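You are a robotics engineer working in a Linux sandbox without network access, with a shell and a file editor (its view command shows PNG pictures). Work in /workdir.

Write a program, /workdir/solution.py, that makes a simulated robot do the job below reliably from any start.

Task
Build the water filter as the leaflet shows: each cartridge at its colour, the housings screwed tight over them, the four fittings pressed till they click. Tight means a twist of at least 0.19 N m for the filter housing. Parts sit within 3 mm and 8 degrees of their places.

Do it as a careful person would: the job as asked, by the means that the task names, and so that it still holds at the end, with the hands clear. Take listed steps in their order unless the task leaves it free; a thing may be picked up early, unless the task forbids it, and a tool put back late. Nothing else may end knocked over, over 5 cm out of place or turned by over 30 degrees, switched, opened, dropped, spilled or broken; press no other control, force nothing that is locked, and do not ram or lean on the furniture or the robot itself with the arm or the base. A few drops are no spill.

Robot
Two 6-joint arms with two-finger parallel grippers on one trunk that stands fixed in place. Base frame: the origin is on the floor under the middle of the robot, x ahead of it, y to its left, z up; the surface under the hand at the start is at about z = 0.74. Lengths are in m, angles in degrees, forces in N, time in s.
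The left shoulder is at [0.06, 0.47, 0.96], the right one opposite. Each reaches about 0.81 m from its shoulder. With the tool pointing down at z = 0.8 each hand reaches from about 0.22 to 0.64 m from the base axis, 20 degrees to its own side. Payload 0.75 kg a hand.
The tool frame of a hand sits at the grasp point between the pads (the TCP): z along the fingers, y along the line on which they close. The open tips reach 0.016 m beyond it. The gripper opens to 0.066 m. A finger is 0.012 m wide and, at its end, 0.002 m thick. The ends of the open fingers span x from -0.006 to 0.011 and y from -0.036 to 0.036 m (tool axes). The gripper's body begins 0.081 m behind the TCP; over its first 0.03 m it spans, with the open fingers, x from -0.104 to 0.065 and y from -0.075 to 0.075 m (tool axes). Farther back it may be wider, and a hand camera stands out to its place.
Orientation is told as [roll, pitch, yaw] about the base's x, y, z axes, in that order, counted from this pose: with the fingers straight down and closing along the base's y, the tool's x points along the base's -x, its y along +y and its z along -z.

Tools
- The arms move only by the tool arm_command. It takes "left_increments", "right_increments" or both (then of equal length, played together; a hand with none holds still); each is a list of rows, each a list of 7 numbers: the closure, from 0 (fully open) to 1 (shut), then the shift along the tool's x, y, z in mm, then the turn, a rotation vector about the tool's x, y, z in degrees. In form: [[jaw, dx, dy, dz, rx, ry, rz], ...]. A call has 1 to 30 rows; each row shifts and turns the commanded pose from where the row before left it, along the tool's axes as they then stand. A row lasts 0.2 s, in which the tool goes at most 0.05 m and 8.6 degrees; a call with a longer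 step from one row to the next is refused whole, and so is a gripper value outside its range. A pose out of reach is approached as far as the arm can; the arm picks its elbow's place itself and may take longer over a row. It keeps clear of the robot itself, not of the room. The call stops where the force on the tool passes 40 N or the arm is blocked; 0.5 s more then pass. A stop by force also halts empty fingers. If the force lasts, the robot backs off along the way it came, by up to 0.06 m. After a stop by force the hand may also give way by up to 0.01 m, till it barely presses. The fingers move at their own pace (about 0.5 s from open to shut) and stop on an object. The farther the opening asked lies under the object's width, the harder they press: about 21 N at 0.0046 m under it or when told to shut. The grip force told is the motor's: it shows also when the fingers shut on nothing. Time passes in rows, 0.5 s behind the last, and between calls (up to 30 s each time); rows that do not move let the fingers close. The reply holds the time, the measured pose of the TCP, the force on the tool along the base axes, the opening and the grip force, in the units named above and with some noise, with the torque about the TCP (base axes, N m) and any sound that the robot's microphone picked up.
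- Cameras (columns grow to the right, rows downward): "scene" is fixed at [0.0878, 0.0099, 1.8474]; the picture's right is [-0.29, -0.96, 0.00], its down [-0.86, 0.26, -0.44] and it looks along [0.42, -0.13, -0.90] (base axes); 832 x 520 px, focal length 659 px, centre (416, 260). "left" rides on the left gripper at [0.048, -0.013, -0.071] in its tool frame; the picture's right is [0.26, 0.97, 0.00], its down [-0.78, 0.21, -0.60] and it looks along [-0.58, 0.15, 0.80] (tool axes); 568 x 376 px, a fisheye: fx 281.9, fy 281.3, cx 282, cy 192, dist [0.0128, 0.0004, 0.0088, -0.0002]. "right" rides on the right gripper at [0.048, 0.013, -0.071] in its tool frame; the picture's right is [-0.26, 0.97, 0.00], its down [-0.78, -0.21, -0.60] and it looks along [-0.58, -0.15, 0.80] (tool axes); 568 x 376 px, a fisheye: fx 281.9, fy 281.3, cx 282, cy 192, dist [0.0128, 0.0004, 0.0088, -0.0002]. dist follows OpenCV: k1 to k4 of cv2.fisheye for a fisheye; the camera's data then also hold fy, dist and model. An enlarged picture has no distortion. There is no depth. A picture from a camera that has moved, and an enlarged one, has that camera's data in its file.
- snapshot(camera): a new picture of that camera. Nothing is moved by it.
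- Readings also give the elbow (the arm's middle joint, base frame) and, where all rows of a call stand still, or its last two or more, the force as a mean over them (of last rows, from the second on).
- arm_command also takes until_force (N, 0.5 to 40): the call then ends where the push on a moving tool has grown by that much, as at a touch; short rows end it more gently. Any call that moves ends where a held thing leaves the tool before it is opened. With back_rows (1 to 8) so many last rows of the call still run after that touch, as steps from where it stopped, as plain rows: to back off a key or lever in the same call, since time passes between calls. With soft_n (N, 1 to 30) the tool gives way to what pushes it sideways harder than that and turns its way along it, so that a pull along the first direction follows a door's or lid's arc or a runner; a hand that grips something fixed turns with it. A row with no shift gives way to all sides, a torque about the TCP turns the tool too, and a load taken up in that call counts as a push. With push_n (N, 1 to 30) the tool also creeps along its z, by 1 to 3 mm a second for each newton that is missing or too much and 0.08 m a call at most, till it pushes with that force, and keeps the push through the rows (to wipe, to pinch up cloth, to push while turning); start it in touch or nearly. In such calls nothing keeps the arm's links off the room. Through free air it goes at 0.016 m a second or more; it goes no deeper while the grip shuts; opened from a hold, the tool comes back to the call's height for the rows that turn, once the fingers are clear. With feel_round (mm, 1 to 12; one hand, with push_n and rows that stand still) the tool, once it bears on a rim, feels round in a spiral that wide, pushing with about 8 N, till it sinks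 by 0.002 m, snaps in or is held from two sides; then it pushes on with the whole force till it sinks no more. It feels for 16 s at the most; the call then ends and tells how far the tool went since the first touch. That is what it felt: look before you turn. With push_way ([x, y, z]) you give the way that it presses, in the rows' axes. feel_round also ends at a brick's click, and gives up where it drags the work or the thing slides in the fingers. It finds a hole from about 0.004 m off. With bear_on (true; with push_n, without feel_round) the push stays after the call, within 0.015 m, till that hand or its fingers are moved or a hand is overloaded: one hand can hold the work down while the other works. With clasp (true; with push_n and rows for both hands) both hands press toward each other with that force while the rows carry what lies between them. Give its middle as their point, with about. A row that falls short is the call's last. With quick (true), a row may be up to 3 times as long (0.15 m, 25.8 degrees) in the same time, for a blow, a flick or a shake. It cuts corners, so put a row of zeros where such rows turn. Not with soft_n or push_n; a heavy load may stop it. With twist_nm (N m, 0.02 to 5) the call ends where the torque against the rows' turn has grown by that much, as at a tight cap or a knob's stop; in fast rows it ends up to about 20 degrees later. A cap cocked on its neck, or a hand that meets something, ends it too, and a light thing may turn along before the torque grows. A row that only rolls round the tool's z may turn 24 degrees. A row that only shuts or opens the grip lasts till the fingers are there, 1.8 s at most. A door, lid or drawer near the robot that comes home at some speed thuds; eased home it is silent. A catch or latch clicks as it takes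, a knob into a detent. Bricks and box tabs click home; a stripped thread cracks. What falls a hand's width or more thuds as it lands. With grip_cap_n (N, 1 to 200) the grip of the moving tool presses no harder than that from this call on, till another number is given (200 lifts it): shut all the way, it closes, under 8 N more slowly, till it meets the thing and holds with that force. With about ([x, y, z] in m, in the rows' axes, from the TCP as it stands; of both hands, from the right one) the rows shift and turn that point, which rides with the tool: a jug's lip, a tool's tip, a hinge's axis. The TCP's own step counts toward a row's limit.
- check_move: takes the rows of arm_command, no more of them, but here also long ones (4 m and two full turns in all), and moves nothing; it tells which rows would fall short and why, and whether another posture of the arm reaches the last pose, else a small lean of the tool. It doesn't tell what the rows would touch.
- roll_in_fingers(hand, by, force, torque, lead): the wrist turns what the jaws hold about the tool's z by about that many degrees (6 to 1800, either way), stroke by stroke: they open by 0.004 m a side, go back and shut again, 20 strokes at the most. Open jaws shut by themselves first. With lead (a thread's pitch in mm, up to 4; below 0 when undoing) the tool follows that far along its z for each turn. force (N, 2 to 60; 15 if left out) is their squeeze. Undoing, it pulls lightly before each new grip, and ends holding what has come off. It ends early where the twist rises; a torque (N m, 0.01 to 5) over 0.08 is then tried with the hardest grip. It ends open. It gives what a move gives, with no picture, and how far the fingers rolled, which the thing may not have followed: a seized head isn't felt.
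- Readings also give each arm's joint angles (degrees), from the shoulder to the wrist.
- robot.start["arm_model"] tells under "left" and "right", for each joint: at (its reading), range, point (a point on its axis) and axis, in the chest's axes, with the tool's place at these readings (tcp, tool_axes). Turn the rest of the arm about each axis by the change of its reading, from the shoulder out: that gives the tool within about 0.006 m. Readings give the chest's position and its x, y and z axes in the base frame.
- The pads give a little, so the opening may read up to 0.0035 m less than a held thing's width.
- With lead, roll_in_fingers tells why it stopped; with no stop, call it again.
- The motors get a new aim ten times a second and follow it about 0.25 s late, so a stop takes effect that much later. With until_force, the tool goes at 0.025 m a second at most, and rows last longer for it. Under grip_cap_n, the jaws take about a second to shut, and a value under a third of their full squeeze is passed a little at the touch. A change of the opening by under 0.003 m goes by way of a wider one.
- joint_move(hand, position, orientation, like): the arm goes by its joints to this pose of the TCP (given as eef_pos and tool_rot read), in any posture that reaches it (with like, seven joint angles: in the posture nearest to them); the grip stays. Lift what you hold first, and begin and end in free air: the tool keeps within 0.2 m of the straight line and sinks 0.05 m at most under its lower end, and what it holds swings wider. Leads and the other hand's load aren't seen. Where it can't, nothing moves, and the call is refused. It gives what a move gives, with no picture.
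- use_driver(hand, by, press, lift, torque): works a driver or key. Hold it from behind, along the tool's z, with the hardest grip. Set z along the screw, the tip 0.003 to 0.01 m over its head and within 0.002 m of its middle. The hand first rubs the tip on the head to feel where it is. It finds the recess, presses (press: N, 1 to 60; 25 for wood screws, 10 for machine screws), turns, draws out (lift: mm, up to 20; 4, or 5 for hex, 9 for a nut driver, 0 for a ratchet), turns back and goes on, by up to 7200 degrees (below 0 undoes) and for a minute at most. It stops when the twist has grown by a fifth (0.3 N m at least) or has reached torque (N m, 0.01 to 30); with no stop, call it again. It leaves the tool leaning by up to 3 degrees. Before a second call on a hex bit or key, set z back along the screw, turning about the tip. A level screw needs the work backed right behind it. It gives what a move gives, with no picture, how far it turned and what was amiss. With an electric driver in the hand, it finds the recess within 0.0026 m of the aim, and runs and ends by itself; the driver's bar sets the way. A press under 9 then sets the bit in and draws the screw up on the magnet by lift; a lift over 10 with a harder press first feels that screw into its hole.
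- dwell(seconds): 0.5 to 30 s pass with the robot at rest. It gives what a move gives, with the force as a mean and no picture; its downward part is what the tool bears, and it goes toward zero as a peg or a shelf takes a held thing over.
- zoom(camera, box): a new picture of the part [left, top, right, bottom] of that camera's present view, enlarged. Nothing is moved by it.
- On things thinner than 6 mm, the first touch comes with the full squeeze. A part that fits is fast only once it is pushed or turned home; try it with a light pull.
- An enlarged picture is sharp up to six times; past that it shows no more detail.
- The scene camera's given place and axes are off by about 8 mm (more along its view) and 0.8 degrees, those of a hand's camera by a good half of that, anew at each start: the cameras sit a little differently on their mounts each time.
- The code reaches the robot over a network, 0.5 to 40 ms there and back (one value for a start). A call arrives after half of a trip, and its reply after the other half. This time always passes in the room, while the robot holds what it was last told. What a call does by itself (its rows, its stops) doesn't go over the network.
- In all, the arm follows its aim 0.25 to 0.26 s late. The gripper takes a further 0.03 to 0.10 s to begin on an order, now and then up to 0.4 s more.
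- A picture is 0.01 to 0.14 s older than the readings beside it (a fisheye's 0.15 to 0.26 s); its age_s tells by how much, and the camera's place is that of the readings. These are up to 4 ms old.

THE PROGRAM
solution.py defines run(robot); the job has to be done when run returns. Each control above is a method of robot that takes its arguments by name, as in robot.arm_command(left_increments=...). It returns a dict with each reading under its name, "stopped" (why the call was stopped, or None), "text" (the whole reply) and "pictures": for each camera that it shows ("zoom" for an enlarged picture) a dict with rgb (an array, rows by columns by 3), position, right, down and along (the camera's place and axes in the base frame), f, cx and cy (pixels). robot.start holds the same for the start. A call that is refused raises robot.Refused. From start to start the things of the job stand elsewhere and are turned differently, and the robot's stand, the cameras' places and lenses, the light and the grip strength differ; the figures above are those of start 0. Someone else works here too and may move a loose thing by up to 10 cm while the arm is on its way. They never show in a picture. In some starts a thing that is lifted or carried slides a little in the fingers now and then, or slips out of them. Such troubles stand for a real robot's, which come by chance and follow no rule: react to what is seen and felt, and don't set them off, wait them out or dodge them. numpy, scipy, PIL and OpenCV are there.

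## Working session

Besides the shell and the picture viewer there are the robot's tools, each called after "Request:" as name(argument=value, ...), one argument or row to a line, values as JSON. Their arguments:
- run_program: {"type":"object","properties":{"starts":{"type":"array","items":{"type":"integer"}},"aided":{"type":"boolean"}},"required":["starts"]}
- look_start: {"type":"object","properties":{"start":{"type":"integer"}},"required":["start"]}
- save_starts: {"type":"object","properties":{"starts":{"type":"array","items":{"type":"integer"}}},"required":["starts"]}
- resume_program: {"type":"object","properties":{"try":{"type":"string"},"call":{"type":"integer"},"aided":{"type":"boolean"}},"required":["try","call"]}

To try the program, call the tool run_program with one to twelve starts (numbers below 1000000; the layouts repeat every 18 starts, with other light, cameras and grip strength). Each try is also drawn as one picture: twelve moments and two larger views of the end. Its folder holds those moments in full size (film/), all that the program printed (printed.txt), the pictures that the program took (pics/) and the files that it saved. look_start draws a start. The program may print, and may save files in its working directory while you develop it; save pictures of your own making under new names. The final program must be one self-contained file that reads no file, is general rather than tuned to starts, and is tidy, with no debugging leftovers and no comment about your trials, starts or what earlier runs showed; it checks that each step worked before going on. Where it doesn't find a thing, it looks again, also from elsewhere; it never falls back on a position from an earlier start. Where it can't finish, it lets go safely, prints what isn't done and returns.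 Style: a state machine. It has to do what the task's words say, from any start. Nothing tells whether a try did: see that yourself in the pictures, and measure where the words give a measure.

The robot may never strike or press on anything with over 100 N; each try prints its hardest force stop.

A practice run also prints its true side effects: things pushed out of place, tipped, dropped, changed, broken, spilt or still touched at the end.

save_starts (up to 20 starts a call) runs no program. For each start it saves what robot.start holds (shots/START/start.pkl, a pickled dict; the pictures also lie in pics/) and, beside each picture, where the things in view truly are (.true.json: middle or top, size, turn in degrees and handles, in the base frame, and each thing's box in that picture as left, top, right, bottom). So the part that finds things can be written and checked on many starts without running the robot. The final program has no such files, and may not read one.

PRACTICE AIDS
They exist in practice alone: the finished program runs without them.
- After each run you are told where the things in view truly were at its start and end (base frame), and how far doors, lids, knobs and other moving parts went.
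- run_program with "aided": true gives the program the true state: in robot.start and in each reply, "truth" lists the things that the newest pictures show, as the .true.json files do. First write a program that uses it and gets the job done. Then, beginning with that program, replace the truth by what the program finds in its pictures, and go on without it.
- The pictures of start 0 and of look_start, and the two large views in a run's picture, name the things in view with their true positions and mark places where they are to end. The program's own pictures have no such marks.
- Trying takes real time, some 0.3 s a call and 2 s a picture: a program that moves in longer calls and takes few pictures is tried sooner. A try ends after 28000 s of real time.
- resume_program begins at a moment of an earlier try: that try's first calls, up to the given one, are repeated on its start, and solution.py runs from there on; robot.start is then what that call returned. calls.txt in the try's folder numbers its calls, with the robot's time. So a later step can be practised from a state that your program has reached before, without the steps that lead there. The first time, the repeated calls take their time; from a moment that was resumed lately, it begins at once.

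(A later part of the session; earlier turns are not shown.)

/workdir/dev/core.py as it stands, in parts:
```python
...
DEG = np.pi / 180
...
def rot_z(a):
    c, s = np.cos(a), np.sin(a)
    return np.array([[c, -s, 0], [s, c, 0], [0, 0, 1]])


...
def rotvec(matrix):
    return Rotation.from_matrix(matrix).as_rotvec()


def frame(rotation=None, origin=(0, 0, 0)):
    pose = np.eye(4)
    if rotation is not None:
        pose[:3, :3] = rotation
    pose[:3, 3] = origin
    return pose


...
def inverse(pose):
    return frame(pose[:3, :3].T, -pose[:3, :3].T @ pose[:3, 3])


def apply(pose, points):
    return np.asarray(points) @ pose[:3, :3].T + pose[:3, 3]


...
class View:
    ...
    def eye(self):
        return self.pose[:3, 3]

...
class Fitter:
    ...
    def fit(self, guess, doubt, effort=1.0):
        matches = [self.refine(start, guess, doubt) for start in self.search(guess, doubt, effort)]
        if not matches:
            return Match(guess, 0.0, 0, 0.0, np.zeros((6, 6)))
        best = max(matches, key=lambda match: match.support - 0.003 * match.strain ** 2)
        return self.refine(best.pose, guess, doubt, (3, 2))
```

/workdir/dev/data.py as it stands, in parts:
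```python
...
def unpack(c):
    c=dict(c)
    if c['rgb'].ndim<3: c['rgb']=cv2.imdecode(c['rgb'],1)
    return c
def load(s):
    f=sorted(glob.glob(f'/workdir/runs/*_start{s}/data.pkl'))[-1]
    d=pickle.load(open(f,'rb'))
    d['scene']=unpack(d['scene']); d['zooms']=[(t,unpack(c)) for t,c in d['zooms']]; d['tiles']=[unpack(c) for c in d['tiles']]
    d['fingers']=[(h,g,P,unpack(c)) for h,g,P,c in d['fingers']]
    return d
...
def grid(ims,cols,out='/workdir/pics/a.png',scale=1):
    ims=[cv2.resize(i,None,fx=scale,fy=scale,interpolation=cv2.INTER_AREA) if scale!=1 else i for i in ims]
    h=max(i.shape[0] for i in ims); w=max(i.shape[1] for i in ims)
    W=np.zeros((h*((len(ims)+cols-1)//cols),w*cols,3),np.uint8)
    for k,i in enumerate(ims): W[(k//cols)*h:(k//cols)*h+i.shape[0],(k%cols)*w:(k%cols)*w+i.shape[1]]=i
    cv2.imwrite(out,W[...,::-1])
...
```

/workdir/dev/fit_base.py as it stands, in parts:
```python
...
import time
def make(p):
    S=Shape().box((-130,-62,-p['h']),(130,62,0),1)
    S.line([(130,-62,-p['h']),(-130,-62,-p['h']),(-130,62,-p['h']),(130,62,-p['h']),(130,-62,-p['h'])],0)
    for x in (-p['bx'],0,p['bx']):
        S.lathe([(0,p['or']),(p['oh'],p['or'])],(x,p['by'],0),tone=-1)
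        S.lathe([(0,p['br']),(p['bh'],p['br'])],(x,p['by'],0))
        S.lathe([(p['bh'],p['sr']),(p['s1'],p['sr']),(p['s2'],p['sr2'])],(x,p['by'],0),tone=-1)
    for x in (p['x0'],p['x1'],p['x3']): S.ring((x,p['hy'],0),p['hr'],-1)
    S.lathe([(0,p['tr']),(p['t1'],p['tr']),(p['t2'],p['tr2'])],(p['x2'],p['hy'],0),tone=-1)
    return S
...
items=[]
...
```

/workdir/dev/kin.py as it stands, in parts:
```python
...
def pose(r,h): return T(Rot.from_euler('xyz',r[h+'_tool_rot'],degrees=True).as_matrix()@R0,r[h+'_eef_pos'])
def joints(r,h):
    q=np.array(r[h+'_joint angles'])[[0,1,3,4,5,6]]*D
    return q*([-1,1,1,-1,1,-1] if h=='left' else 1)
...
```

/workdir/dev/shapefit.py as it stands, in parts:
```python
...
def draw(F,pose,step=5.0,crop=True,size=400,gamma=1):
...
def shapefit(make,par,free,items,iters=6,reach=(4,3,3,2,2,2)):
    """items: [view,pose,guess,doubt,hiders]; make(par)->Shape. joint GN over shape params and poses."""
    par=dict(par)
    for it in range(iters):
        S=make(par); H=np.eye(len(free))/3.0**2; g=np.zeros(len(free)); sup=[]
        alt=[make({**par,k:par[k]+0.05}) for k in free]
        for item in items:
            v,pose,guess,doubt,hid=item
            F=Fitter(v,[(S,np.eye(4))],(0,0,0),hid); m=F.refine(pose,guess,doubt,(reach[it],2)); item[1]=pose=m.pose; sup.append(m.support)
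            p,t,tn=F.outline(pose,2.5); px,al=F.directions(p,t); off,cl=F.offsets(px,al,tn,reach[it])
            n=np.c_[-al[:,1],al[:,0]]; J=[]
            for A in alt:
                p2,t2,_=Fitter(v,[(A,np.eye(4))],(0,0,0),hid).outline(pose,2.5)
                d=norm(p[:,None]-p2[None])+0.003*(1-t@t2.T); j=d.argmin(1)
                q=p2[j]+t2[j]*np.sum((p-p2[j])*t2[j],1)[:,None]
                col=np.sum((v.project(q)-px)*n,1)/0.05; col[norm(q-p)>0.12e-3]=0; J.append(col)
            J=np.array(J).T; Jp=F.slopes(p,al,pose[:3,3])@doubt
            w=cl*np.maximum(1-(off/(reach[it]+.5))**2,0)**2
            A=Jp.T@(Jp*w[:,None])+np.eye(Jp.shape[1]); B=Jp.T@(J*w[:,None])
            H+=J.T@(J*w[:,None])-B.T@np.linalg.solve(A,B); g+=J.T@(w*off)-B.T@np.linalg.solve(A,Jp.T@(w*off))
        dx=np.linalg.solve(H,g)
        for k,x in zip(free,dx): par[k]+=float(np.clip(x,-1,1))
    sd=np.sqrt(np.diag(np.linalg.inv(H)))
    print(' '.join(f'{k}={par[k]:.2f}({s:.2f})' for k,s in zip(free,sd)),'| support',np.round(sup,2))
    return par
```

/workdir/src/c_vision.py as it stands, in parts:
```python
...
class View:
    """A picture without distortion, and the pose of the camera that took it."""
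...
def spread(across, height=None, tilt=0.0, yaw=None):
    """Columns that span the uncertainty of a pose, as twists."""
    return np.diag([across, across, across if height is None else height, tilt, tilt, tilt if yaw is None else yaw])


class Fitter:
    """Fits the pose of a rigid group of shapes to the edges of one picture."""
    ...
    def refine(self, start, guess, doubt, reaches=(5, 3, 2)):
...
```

Request:
run_program(
  starts=[2,6,8,10,15],
  aided=true,
)

```text
start 2: the program ran to its end; ended at 140 s after 151 calls; force stops 0; side effects: none; picture: runs/007_start2/film.png
truly, at the start (base frame, m): filter base middle [0.595, -0.221, 0.777], turned -29.0 degrees; sediment cartridge middle [0.467, 0.021, 0.795], turned 73.0 degrees; carbon cartridge middle [0.559, 0.057, 0.795], turned 145.0 degrees; fine cartridge middle [0.644, 0.011, 0.795], turned -66.0 degrees; filter housing middle [0.493, -0.4, 0.804], turned -155.0 degrees; filter housing middle [0.53, -0.5, 0.804], turned -90.0 degrees; filter housing middle [0.645, -0.398, 0.804], turned -37.0 degrees; vent stopper middle [0.302, -0.297, 0.754], turned -177.0 degrees; tap knob middle [0.287, -0.108, 0.749], turned -80.0 degrees; inlet elbow middle [0.298, 0.117, 0.748], turned -101.0 degrees; spout middle [0.352, -0.15, 0.759], turned -48.0 degrees; red long-sleeved top middle [0.55, 0.198, 0.768], its own corners (two of the hem, then the upper outer ends) [[0.563, 0.114, 0.744], [0.519, 0.123, 0.741], [0.477, 0.202, 0.755], [0.548, 0.258, 0.755]], the middle of its top edge [0.469, 0.219, 0.753], 15% lying open; water filter parts board middle [0.48, -0.22, 0.752], turned -90.0 degrees; folded teal t-shirt middle [0.423, -0.658, 0.771], turned -89.0 degrees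; folded teal t-shirt middle [0.417, -0.652, 0.75], turned -91.0 degrees
truly, at the end (base frame, m): filter base middle [0.595, -0.221, 0.777], turned -29.0 degrees; sediment cartridge middle [0.467, 0.021, 0.795], turned 73.0 degrees; carbon cartridge middle [0.559, 0.057, 0.795], turned 145.0 degrees; fine cartridge middle [0.644, 0.011, 0.795], turned -66.0 degrees; filter housing middle [0.493, -0.4, 0.804], turned -155.0 degrees; filter housing middle [0.53, -0.5, 0.804], turned -90.0 degrees; filter housing middle [0.645, -0.398, 0.804], turned -37.0 degrees; vent stopper middle [0.302, -0.297, 0.754], turned -177.0 degrees; tap knob middle [0.287, -0.108, 0.749], turned -80.0 degrees; inlet elbow middle [0.298, 0.117, 0.748], turned -101.0 degrees; spout middle [0.352, -0.15, 0.759], turned -48.0 degrees; folded teal t-shirt middle [0.423, -0.658, 0.771], turned -89.0 degrees; folded teal t-shirt middle [0.417, -0.652, 0.75], turned -91.0 degrees

start 6: the program ran to its end; ended at 129 s after 152 calls; force stops 0; side effects: none; picture: runs/007_start6/film.png
truly, at the start (base frame, m): filter base middle [0.536, -0.116, 0.777], turned -171.0 degrees; sediment cartridge middle [0.371, 0.071, 0.795], turned -21.0 degrees; carbon cartridge middle [0.458, 0.094, 0.795], turned 51.0 degrees; fine cartridge middle [0.594, 0.064, 0.795], turned -146.0 degrees; filter housing middle [0.436, -0.328, 0.804], turned 138.0 degrees; filter housing middle [0.48, -0.45, 0.804], turned -90.0 degrees; filter housing middle [0.68, -0.366, 0.768], turned -85.0 degrees; vent stopper middle [0.51, 0.13, 0.763], turned 45.0 degrees; tap knob middle [0.345, -0.143, 0.758], turned -2.0 degrees; inlet elbow middle [0.262, -0.041, 0.754], turned -169.0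 degrees; spout middle [0.34, -0.259, 0.759], turned -100.0 degrees; water filter parts board middle [0.43, -0.17, 0.752], turned -90.0 degrees; folded teal t-shirt middle [0.373, -0.608, 0.771], turned -89.0 degrees; folded teal t-shirt middle [0.367, -0.602, 0.75], turned -91.0 degrees; yellow t-shirt middle [0.594, -0.595, 0.769], its own corners (two of the hem, then the upper outer ends) [[0.642, -0.615, 0.742], [0.576, -0.609, 0.741], [0.508, -0.615, 0.741], [0.659, -0.557, 0.741]], the middle of its top edge [0.539, -0.58, 0.762], 20% lying open; red long-sleeved top middle [0.5, 0.248, 0.768], its own corners (two of the hem, then the upper outer ends) [[0.513, 0.164, 0.744], [0.469, 0.173, 0.741], [0.427, 0.252, 0.755], [0.498, 0.308, 0.755]], the middle of its top edge [0.419, 0.269, 0.753], 15% lying open
truly, at the end (base frame, m): filter base middle [0.536, -0.116, 0.777], turned -171.0 degrees; sediment cartridge middle [0.371, 0.071, 0.795], turned -21.0 degrees; carbon cartridge middle [0.458, 0.094, 0.795], turned 51.0 degrees; fine cartridge middle [0.594, 0.064, 0.795], turned -146.0 degrees; filter housing middle [0.436, -0.328, 0.804], turned 138.0 degrees; filter housing middle [0.48, -0.45, 0.804], turned -90.0 degrees; filter housing middle [0.68, -0.366, 0.768], turned -85.0 degrees; vent stopper middle [0.51, 0.13, 0.763], turned 45.0 degrees; tap knob middle [0.345, -0.143, 0.758], turned -2.0 degrees; inlet elbow middle [0.262, -0.041, 0.754], turned -169.0 degrees; spout middle [0.34, -0.259, 0.759], turned -100.0 degrees; folded teal t-shirt middle [0.373, -0.608, 0.771], turned -89.0 degrees; folded teal t-shirt middle [0.367, -0.602, 0.75], turned -91.0 degrees

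start 8: the program ran to its end; ended at 141 s after 154 calls; force stops 0; side effects: none; picture: runs/007_start8/film.png
truly, at the start (base frame, m): filter base middle [0.525, -0.12, 0.778], turned -90.0 degrees; sediment cartridge middle [0.463, 0.051, 0.795], turned -144.0 degrees; carbon cartridge middle [0.534, 0.144, 0.795], turned 33.0 degrees; fine cartridge middle [0.628, 0.027, 0.795], turned 170.0 degrees; filter housing middle [0.436, -0.345, 0.804], turned 165.0 degrees; filter housing middle [0.53, -0.4, 0.804], turned -90.0 degrees; filter housing middle [0.564, -0.305, 0.804], turned 110.0 degrees; vent stopper middle [0.434, 0.15, 0.763], turned 129.0 degrees; tap knob middle [0.315, -0.083, 0.758], turned -76.0 degrees; inlet elbow middle [0.431, -0.033, 0.757], turned -44.0 degrees; spout middle [0.328, -0.191, 0.753], turned -13.0 degrees; water filter parts board middle [0.48, -0.12, 0.752], turned -90.0 degrees; folded teal t-shirt middle [0.423, -0.558, 0.771], turned -89.0 degrees; folded teal t-shirt middle [0.417, -0.552, 0.75], turned -91.0 degrees; red long-sleeved top middle [0.55, 0.298, 0.768], its own corners (two of the hem, then the upper outer ends) [[0.563, 0.214, 0.744], [0.519, 0.223, 0.741], [0.477, 0.302, 0.755], [0.548, 0.358, 0.755]], the middle of its top edge [0.469, 0.319, 0.753], 15% lying open; yellow t-shirt middle [0.644, -0.545, 0.769], its own corners (two of the hem, then the upper outer ends) [[0.692, -0.565, 0.742], [0.626, -0.559, 0.741], [0.558, -0.565, 0.741], [0.709, -0.507, 0.741]], the middle of its top edge [0.589, -0.53, 0.762], 20% lying open
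truly, at the end (base frame, m): filter base middle [0.525, -0.12, 0.778], turned -90.0 degrees; sediment cartridge middle [0.463, 0.051, 0.795], turned -144.0 degrees; carbon cartridge middle [0.534, 0.144, 0.795], turned 33.0 degrees; fine cartridge middle [0.628, 0.027, 0.795], turned 170.0 degrees; filter housing middle [0.436, -0.345, 0.804], turned 165.0 degrees; filter housing middle [0.53, -0.4, 0.804], turned -90.0 degrees; filter housing middle [0.564, -0.305, 0.804], turned 110.0 degrees; vent stopper middle [0.434, 0.15, 0.763], turned 129.0 degrees; tap knob middle [0.315, -0.083, 0.758], turned -76.0 degrees; inlet elbow middle [0.431, -0.033, 0.757], turned -44.0 degrees; spout middle [0.328, -0.191, 0.753], turned -13.0 degrees; folded teal t-shirt middle [0.423, -0.558, 0.771], turned -89.0 degrees; folded teal t-shirt middle [0.417, -0.552, 0.75], turned -91.0 degrees

start 10: the program ran to its end; ended at 147 s after 152 calls; force stops 0; side effects: none; picture: runs/007_start10/film.png
truly, at the start (base frame, m): filter base middle [0.475, -0.17, 0.778], turned -90.0 degrees; sediment cartridge middle [0.453, 0.022, 0.795], turned 92.0 degrees; carbon cartridge middle [0.543, 0.089, 0.795], turned -58.0 degrees; fine cartridge middle [0.645, -0.032, 0.786], turned 11.0 degrees; filter housing middle [0.412, -0.342, 0.804], turned 1.0 degrees; filter housing middle [0.48, -0.45, 0.804], turned -90.0 degrees; filter housing middle [0.647, -0.353, 0.795], turned -4.0 degrees; vent stopper middle [0.317, -0.048, 0.763], turned 176.0 degrees; tap knob middle [0.25, -0.122, 0.754], turned -17.0 degrees; inlet elbow middle [0.418, 0.075, 0.757], turned -88.0 degrees; spout middle [0.306, -0.302, 0.759], turned 150.0 degrees; water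 filter parts board middle [0.43, -0.17, 0.752], turned -90.0 degrees; red long-sleeved top middle [0.5, 0.248, 0.768], its own corners (two of the hem, then the upper outer ends) [[0.513, 0.164, 0.744], [0.469, 0.173, 0.741], [0.427, 0.252, 0.755], [0.498, 0.308, 0.755]], the middle of its top edge [0.419, 0.269, 0.753], 15% lying open; folded teal t-shirt middle [0.373, -0.608, 0.771], turned -89.0 degrees; folded teal t-shirt middle [0.366, -0.603, 0.75], turned -91.0 degrees; yellow t-shirt middle [0.593, -0.595, 0.769], its own corners (two of the hem, then the upper outer ends) [[0.642, -0.615, 0.742], [0.576, -0.61, 0.741], [0.508, -0.615, 0.741], [0.659, -0.557, 0.741]], the middle of its top edge [0.539, -0.58, 0.762], 20% lying open
truly, at the end (base frame, m): filter base middle [0.475, -0.17, 0.778], turned -90.0 degrees; sediment cartridge middle [0.453, 0.022, 0.795], turned 92.0 degrees; carbon cartridge middle [0.543, 0.089, 0.795], turned -58.0 degrees; fine cartridge middle [0.645, -0.032, 0.786], turned 11.0 degrees; filter housing middle [0.412, -0.342, 0.804], turned 1.0 degrees; filter housing middle [0.48, -0.45, 0.804], turned -90.0 degrees; filter housing middle [0.647, -0.353, 0.795], turned -4.0 degrees; vent stopper middle [0.317, -0.048, 0.763], turned 176.0 degrees; tap knob middle [0.25, -0.122, 0.754], turned -17.0 degrees; inlet elbow middle [0.418, 0.075, 0.757], turned -88.0 degrees; spout middle [0.306, -0.302, 0.759], turned 150.0 degrees; folded teal t-shirt middle [0.373, -0.608, 0.771], turned -89.0 degrees; folded teal t-shirt middle [0.366, -0.603, 0.75], turned -91.0 degrees

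start 15: the program ran to its end; ended at 129 s after 151 calls; force stops 0; side effects: none; picture: runs/007_start15/film.png
truly, at the start (base frame, m): filter base middle [0.493, -0.122, 0.777], turned -2.0 degrees; sediment cartridge middle [0.433, -0.003, 0.795], turned -112.0 degrees; carbon cartridge middle [0.477, 0.115, 0.795], turned 98.0 degrees; fine cartridge middle [0.499, 0.054, 0.795], turned -34.0 degrees; filter housing middle [0.412, -0.337, 0.804], turned -58.0 degrees; filter housing middle [0.478, -0.447, 0.804], turned -89.0 degrees; filter housing middle [0.569, -0.249, 0.804], turned 33.0 degrees; vent stopper middle [0.626, 0.045, 0.754], turned -106.0 degrees; tap knob middle [0.297, -0.465, 0.758], turned -108.0 degrees; inlet elbow middle [0.287, -0.235, 0.757], turned -126.0 degrees; spout middle [0.259, -0.1, 0.753], turned 53.0 degrees; water filter parts board middle [0.422, -0.169, 0.752], turned -89.0 degrees; red long-sleeved top middle [0.5, 0.248, 0.768], its own corners (two of the hem, then the upper outer ends) [[0.513, 0.164, 0.744], [0.469, 0.173, 0.741], [0.427, 0.252, 0.755], [0.498, 0.308, 0.755]], the middle of its top edge [0.419, 0.269, 0.753], 15% lying open; folded teal t-shirt middle [0.373, -0.608, 0.771], turned -89.0 degrees; folded teal t-shirt middle [0.366, -0.603, 0.75], turned -91.0 degrees; yellow t-shirt middle [0.593, -0.595, 0.769], its own corners (two of the hem, then the upper outer ends) [[0.642, -0.615, 0.742], [0.576, -0.61, 0.741], [0.508, -0.615, 0.741], [0.659, -0.557, 0.741]], the middle of its top edge [0.539, -0.58, 0.762], 20% lying open
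truly, at the end (base frame, m): filter base middle [0.493, -0.122, 0.777], turned -2.0 degrees; sediment cartridge middle [0.433, -0.003, 0.795], turned -112.0 degrees; carbon cartridge middle [0.477, 0.115, 0.795], turned 98.0 degrees; fine cartridge middle [0.499, 0.054, 0.795], turned -34.0 degrees; filter housing middle [0.412, -0.337, 0.804], turned -58.0 degrees; filter housing middle [0.478, -0.447, 0.804], turned -89.0 degrees; filter housing middle [0.569, -0.249, 0.804], turned 33.0 degrees; vent stopper middle [0.626, 0.045, 0.754], turned -106.0 degrees; tap knob middle [0.297, -0.465, 0.758], turned -108.0 degrees; inlet elbow middle [0.287, -0.235, 0.757], turned -126.0 degrees; spout middle [0.259, -0.1, 0.753], turned 53.0 degrees; folded teal t-shirt middle [0.373, -0.608, 0.771], turned -89.0 degrees; folded teal t-shirt middle [0.366, -0.603, 0.75], turned -91.0 degrees
```

```bash
cd /workdir
cat > dev/fit_cal.py <<'E'
from shapefit import *
import time,pickle,kin
src=open('fit_base.py').read(); exec(src[src.index('def make'):src.index('par=dict')])
par=dict(h=26.5,bx=86,by=24,oh=1.7,br=23.6,bh=9.7,sr=6.3,s1=21.3,s2=26,sr2=3.5,x0=-104,x1=-43,x2=43,x3=104,hy=-38,hr=5.5,tr=4,t1=12,t2=14,tr2=2.5); par['or']=26.7
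S=make(par); out=[]; items=[]; ims=[]
for s in (2,6,8,10,15):
    log,truth=pickle.load(open(f'../runs/007_start{s}/calib.pkl','rb'))
    t=[t for t in truth if t['name']=='filter base'][0]
    g=frame(rot_z(t['yaw']*DEG),[*t['centre'][:2],t['centre'][2]+0.002]); row=[]
    for h,tag,cmd,r,c in log:
        if not isinstance(tag,str): continue
        v=View(data.unpack(c)); P=kin.pose(r,h)
        piv=apply(inverse(g),P[:3,3]-P[:3,2]*0.0)
        F=Fitter(v,[(S,np.eye(4))],piv); db=spread(0.010,0.010,3*DEG)
        m=F.fit(g,db,2); m=F.refine(m.pose,m.pose,db)
        true=g@inverse(m.pose)@P; e=inverse(P)@true
        row.append(f'{m.support:.2f}')
        out.append(dict(s=s,h=h,tag=tag,cmd=cmd,r=r,P=P,C=v.pose,CB=inverse(v.pose)@m.pose,g=g,sup=m.support,n=m.count,m=m))
        if s in (8,) : print(h,tag,f'{m.support:.2f}',m.count,np.round((true-P)[:3,3]*1000,1),np.round(rotvec(true[:3,:3]@P[:3,:3].T)/DEG,1),np.round(kin.joints(r,h)/DEG),np.round((kin.ik(h,cmd,kin.joints(r,h))-kin.ik(h,P,kin.joints(r,h)))/DEG,1))
        if m.support>0.55 and tag=='pose' and len(out)%3==0: items.append([v,m.pose,m.pose,db,()])
        if s==8 and len(ims)<6: ims.append(draw(F,m.pose,crop=False,size=450))
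    print(s,' '.join(row))
pickle.dump(out,open('cal.pkl','wb'))
data.grid(ims,3)
print(len(items))
par=shapefit(make,par,list(par),items[:24],iters=4)
E
cd dev; time python3 fit_cal.py
```

```text
2 0.84 0.89 0.92 0.87 0.88 0.86 0.87 0.86 0.80 0.83 0.92 0.95 0.81 0.94 0.89 0.95 0.84 0.91 0.94 0.92 0.81 0.78 0.89 0.92 0.89 0.91 0.90 0.91 0.91 0.95 0.88 0.93
6 0.95 0.85 0.87 0.82 0.76 0.80 0.75 0.79 0.92 0.85 0.84 0.94 0.95 0.97 0.89 0.91 0.94 0.86 0.90 0.94 0.81 0.92 0.68 0.96 0.95 0.96 0.96 0.96 0.82 0.94 0.93 0.95
right pose 0.87 2159 [ 1.2 -0.6 -4.9] [-2.3 -0.5  1.3] [  7.  10. 108.  41.  60.  26.] [ 0.1  0.8  0.2  0.  -0.   0.3]
right pose 0.92 2527 [ 4.   2.2 -3.4] [-1.9 -1.3  0.7] [30. 10. 88. 18. 72. 17.] [ 0.1 -0.  -0.3  0.2  0.1 -0.4]
right pose 0.78 2161 [ 3.4  2.6 -2.7] [-1.8 -1.4  0.8] [27. 20. 75.  7. 78.  8.] [-0.1  0.4 -0.3 -0.   0.1 -0.4]
right pose 0.78 1647 [ 1.7  5.3 -1.3] [-1.3 -1.5  1.3] [ 41.  23.  81. -17.  60.  -6.] [ 0.1  0.2  0.7 -0.  -0.7 -0.2]
right wig1 0.79 1628 [ 1.5  5.7 -1.6] [-1.4 -1.6  1.3] [ 42.  25.  81. -17.  60.  -6.] [-0.2 -1.6  0.7  0.2 -0.7 -0.2]
right wig-1 0.78 1651 [ 1.3  5.7 -1.3] [-1.4 -1.6  1.3] [ 41.  23.  82. -18.  60.  -7.] [ 0.  -0.   0.   0.6 -0.3  0.2]
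right wig1 0.79 1617 [ 1.4  5.6 -1.3] [-1.3 -1.6  1.3] [ 42.  25.  81. -17.  60.  -6.] [-0.1 -1.7  0.7  0.3 -0.6 -0.1]
right wig-1 0.78 1646 [ 1.2  5.5 -1.3] [-1.4 -1.6  1.3] [ 41.  23.  82. -17.  60.  -7.] [ 0.2 -0.1  0.1  0.4 -0.2  0.3]
right pose 0.85 1490 [-0.6  6.8 -1.7] [-1.2 -0.9  1.7] [ 54.  23.  92. -39.  51. -26.] [ 0.  -1.9  0.4  0.5 -0.3 -0.7]
right pose 0.84 1584 [-0.9  4.9 -2.5] [-1.3 -0.9  1.1] [ 37.  26.  70.  -8.  65. -54.] [-0.3  0.3 -0.3  0.4 -0.  -0.3]
right pose 0.83 1549 [-1.8  4.4 -2.8] [-1.3 -0.8  1.2] [ 28.  30.  70.   7.  64. -66.] [-0.1  0.1  0.3  0.3 -0.4 -0.3]
right pose 0.90 2149 [ 0.6  4.5 -3.1] [-1.2 -1.3  0.8] [ 42.  26.  68.   2.  88. -34.] [ 0.1 -1.9 -0.4  0.4  0.2  0. ]
right pose 0.95 2137 [-0.3  4.2 -2.4] [-1.4 -0.6  0.5] [ 20.  42.  45.  13. 101. -60.] [-0.1  0.5 -0.4  0.4  0.3 -0.1]
right pose 0.93 1945 [-2.9  0.1 -3.2] [-1.7 -0.1  0.5] [  32.   42.   37.    3.   94. -134.] [ 0.1 -0.5  1.2  0.1 -1.  -0.1]
right pose 0.91 1734 [-3.1 -0.4 -2.7] [-1.9  0.   0.6] [  26.   39.   46.    8.   98. -146.] [-0.2 -2.4  1.2  0.4 -0.3 -0.4]
right pose 0.85 2171 [ 0.9  0.6 -4.2] [-2.3 -0.4  1.2] [  17.   -4.  131. -112.  -29. -159.] [-0.  -1.3  0.6  0.2  0.2 -0.2]
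right pose 0.95 2378 [ 3.6 -1.  -2.4] [-2.3 -1.3  0.8] [  38.  -18.  126. -172.  -38.  -89.] [ 0.2 -0.8 -0.5  0.4 -0.1  0.1]
right pose 0.87 1670 [ 2.2  0.6 -1.5] [-2.  -1.4  1.1] [ 39.  10. 107. 172. -23. -82.] [ 0.1  0.4 -0.1  0.8  0.7 -0.3]
right pose 0.90 1535 [ 3.7 -2.1 -0.3] [-2.1 -1.4  0.6] [ 45.  35.  56. 165. -76. -54.] [0.1 0.1 0.  0.1 0.3 0.3]
right pose 0.85 1955 [ 8.1 -2.4 -0.5] [-1.9 -0.7  0.5] [ 45.  41.  42. 175. -91. -72.] [-0.1 -0.1  0.5  0.3  0.4 -0. ]
left pose 0.84 2122 [ 4.3 -0.6 -8.5] [ 1.7 -0.1  0. ] [-34.  20.  84. -36.  52. 104.] [-0.4  0.9 -0.8  0.5 -0.4 -0. ]
left pose 0.87 2828 [ 5.2  1.6 -5. ] [ 1.2 -0.4 -0.1] [-50.   5. 104.   2.  39.  50.] [-0.2 -0.9 -0.1  0.6  0.1 -0.5]
left pose 0.88 2633 [ 2.5  3.4 -8.6] [ 1.3 -0.4  0.1] [-46.  16.  89. -14.  49.  31.] [ 0.1  1.  -0.8  0.2  0.4 -0.3]
left pose 0.83 2731 [ 2.   2.6 -5.2] [ 1.  -0.2 -0.3] [-50.   5. 116.  10.  24.  16.] [-0.3 -0.7  0.1  0.8 -0.3 -0.9]
left wig1 0.84 2703 [ 2.1  2.8 -5.5] [ 0.9 -0.3 -0.4] [-50.   5. 117.  11.  24.  15.] [-0.1 -0.7 -0.1  0.4  0.  -0.1]
left wig-1 0.84 2753 [ 2.   2.7 -5.4] [ 0.9 -0.3 -0.4] [-51.   3. 117.  11.  24.  15.] [ 0.1  1.3 -0.7  0.4  0.1  0. ]
left wig1 0.85 2709 [ 1.7  2.8 -5.2] [ 0.9 -0.3 -0.4] [-51.   5. 117.  12.  24.  14.] [ 0.  -0.6 -0.  -0.8 -0.   0.9]
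left wig-1 0.85 2747 [ 2.   2.6 -5.4] [ 0.9 -0.3 -0.4] [-51.   3. 117.  11.  24.  15.] [ 0.1  1.3 -0.7  0.3  0.1  0.1]
left pose 0.89 2546 [ 1.4  3.9 -7.9] [ 1.3 -0.7  0.5] [-52.  37.  52.  -4.  77.  -6.] [-0.1  1.2 -1.3  0.1  0.5 -0.3]
left pose 0.83 2072 [ -1.1   2.5 -10.9] [ 1.4 -0.3  0.4] [-39.  46.  48. -24.  67.  -1.] [ 0.2  0.8 -0.5 -0.1 -0.3  0.3]
left pose 0.79 1878 [ 0.8  2.6 -4.7] [ 0.6 -1.2  0.1] [-66.  45.  47.  33.  74. -36.] [ 0.1 -1.8 -0.2  0.  -0.  -0.1]
left pose 0.90 2603 [-3.3 -1.6 -9.1] [ 0.3 -1.2 -0. ] [ -75.   30.   67.   26.   55. -109.] [ 0.  -1.6  0.3 -0.5 -0.6 -0. ]
8 0.87 0.92 0.78 0.78 0.79 0.78 0.79 0.78 0.85 0.84 0.83 0.90 0.95 0.93 0.91 0.85 0.95 0.87 0.90 0.85 0.84 0.87 0.88 0.83 0.84 0.84 0.85 0.85 0.89 0.83 0.79 0.90
10 0.93 0.83 0.90 0.94 0.94 0.94 0.93 0.94 0.91 0.89 0.90 0.89 0.92 0.92 0.94 0.90 0.88 0.79 0.80 0.95 0.91 0.92 0.71 0.92 0.91 0.92 0.91 0.92 0.85 0.71 0.90 0.95
15 0.85 0.84 0.72 0.85 0.85 0.85 0.85 0.85 0.83 0.90 0.86 0.96 0.94 0.79 0.92 0.93 0.91 0.83 0.88 0.89 0.90 0.92 0.92 0.73 0.72 0.77 0.74 0.78 0.77 0.88 0.96 0.92
40
h=26.12(0.04) bx=86.03(0.01) by=24.11(0.01) oh=1.86(0.07) br=23.19(0.02) bh=9.54(0.03) sr=6.31(0.02) s1=20.93(0.09) s2=25.02(0.16) sr2=3.97(0.14) x0=-104.08(0.05) x1=-43.07(0.05) x2=43.08(0.05) x3=103.85(0.05) hy=-37.82(0.03) hr=5.39(0.02) tr=3.72(0.04) t1=12.58(3.00) t2=12.35(3.00) tr2=3.85(3.00) or=26.72(0.01) | support [0.91 0.78 0.92 0.86 0.87 0.78 0.89 0.93 0.92 0.8  0.86 0.93 0.89 0.9
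 0.89 0.9  0.87 0.82 0.92 0.91 0.77 0.85 0.85 0.86]
real	3m50.743s
user	3m25.324s
sys	0m8.573s
```

View /workdir/pics/a.png

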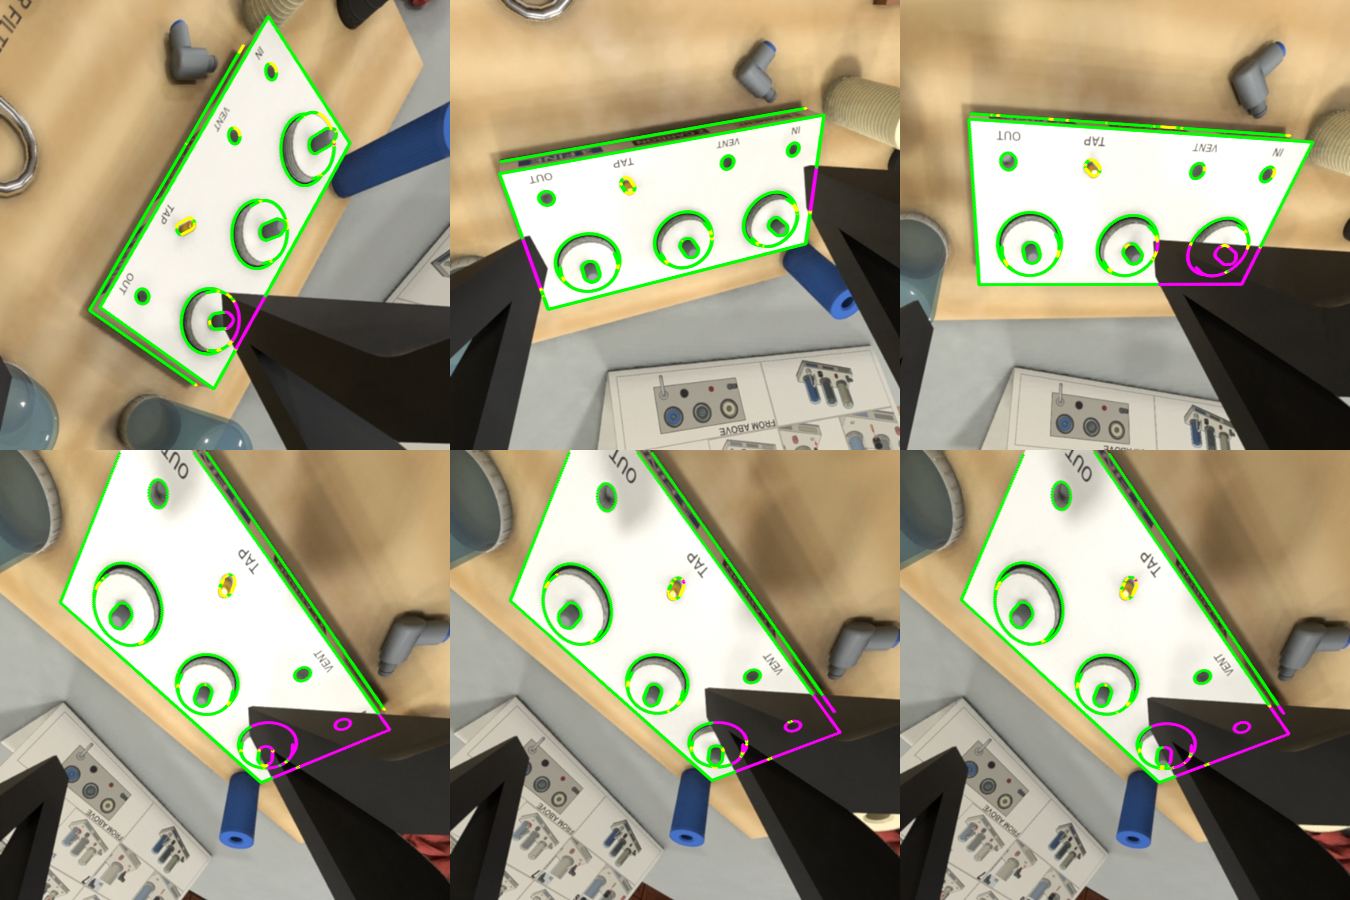

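```bash
cd /workdir && ls -R src dev && cat build.py && wc -l src/*.py dev/*.py
```

```text
dev:
__pycache__
cal.pkl
core.py
data.py
fit_base.py
fit_cal.py
kin.py
shapefit.py

dev/__pycache__:
kin.cpython-313.pyc

src:
a_geometry.py
b_shape.py
c_vision.py
import glob,sys
src=''.join(open(f).read() for f in sorted(glob.glob('/workdir/src/*.py')))
open('/workdir/dev/core.py','w').write(src)
if len(sys.argv)>1 and sys.argv[1]=='final': open('/workdir/solution.py','w').write(src)
  109 src/a_geometry.py
  128 src/b_shape.py
  207 src/c_vision.py
  444 dev/core.py
   26 dev/data.py
   24 dev/fit_base.py
   26 dev/fit_cal.py
   72 dev/kin.py
   37 dev/shapefit.py
 1073 total
```

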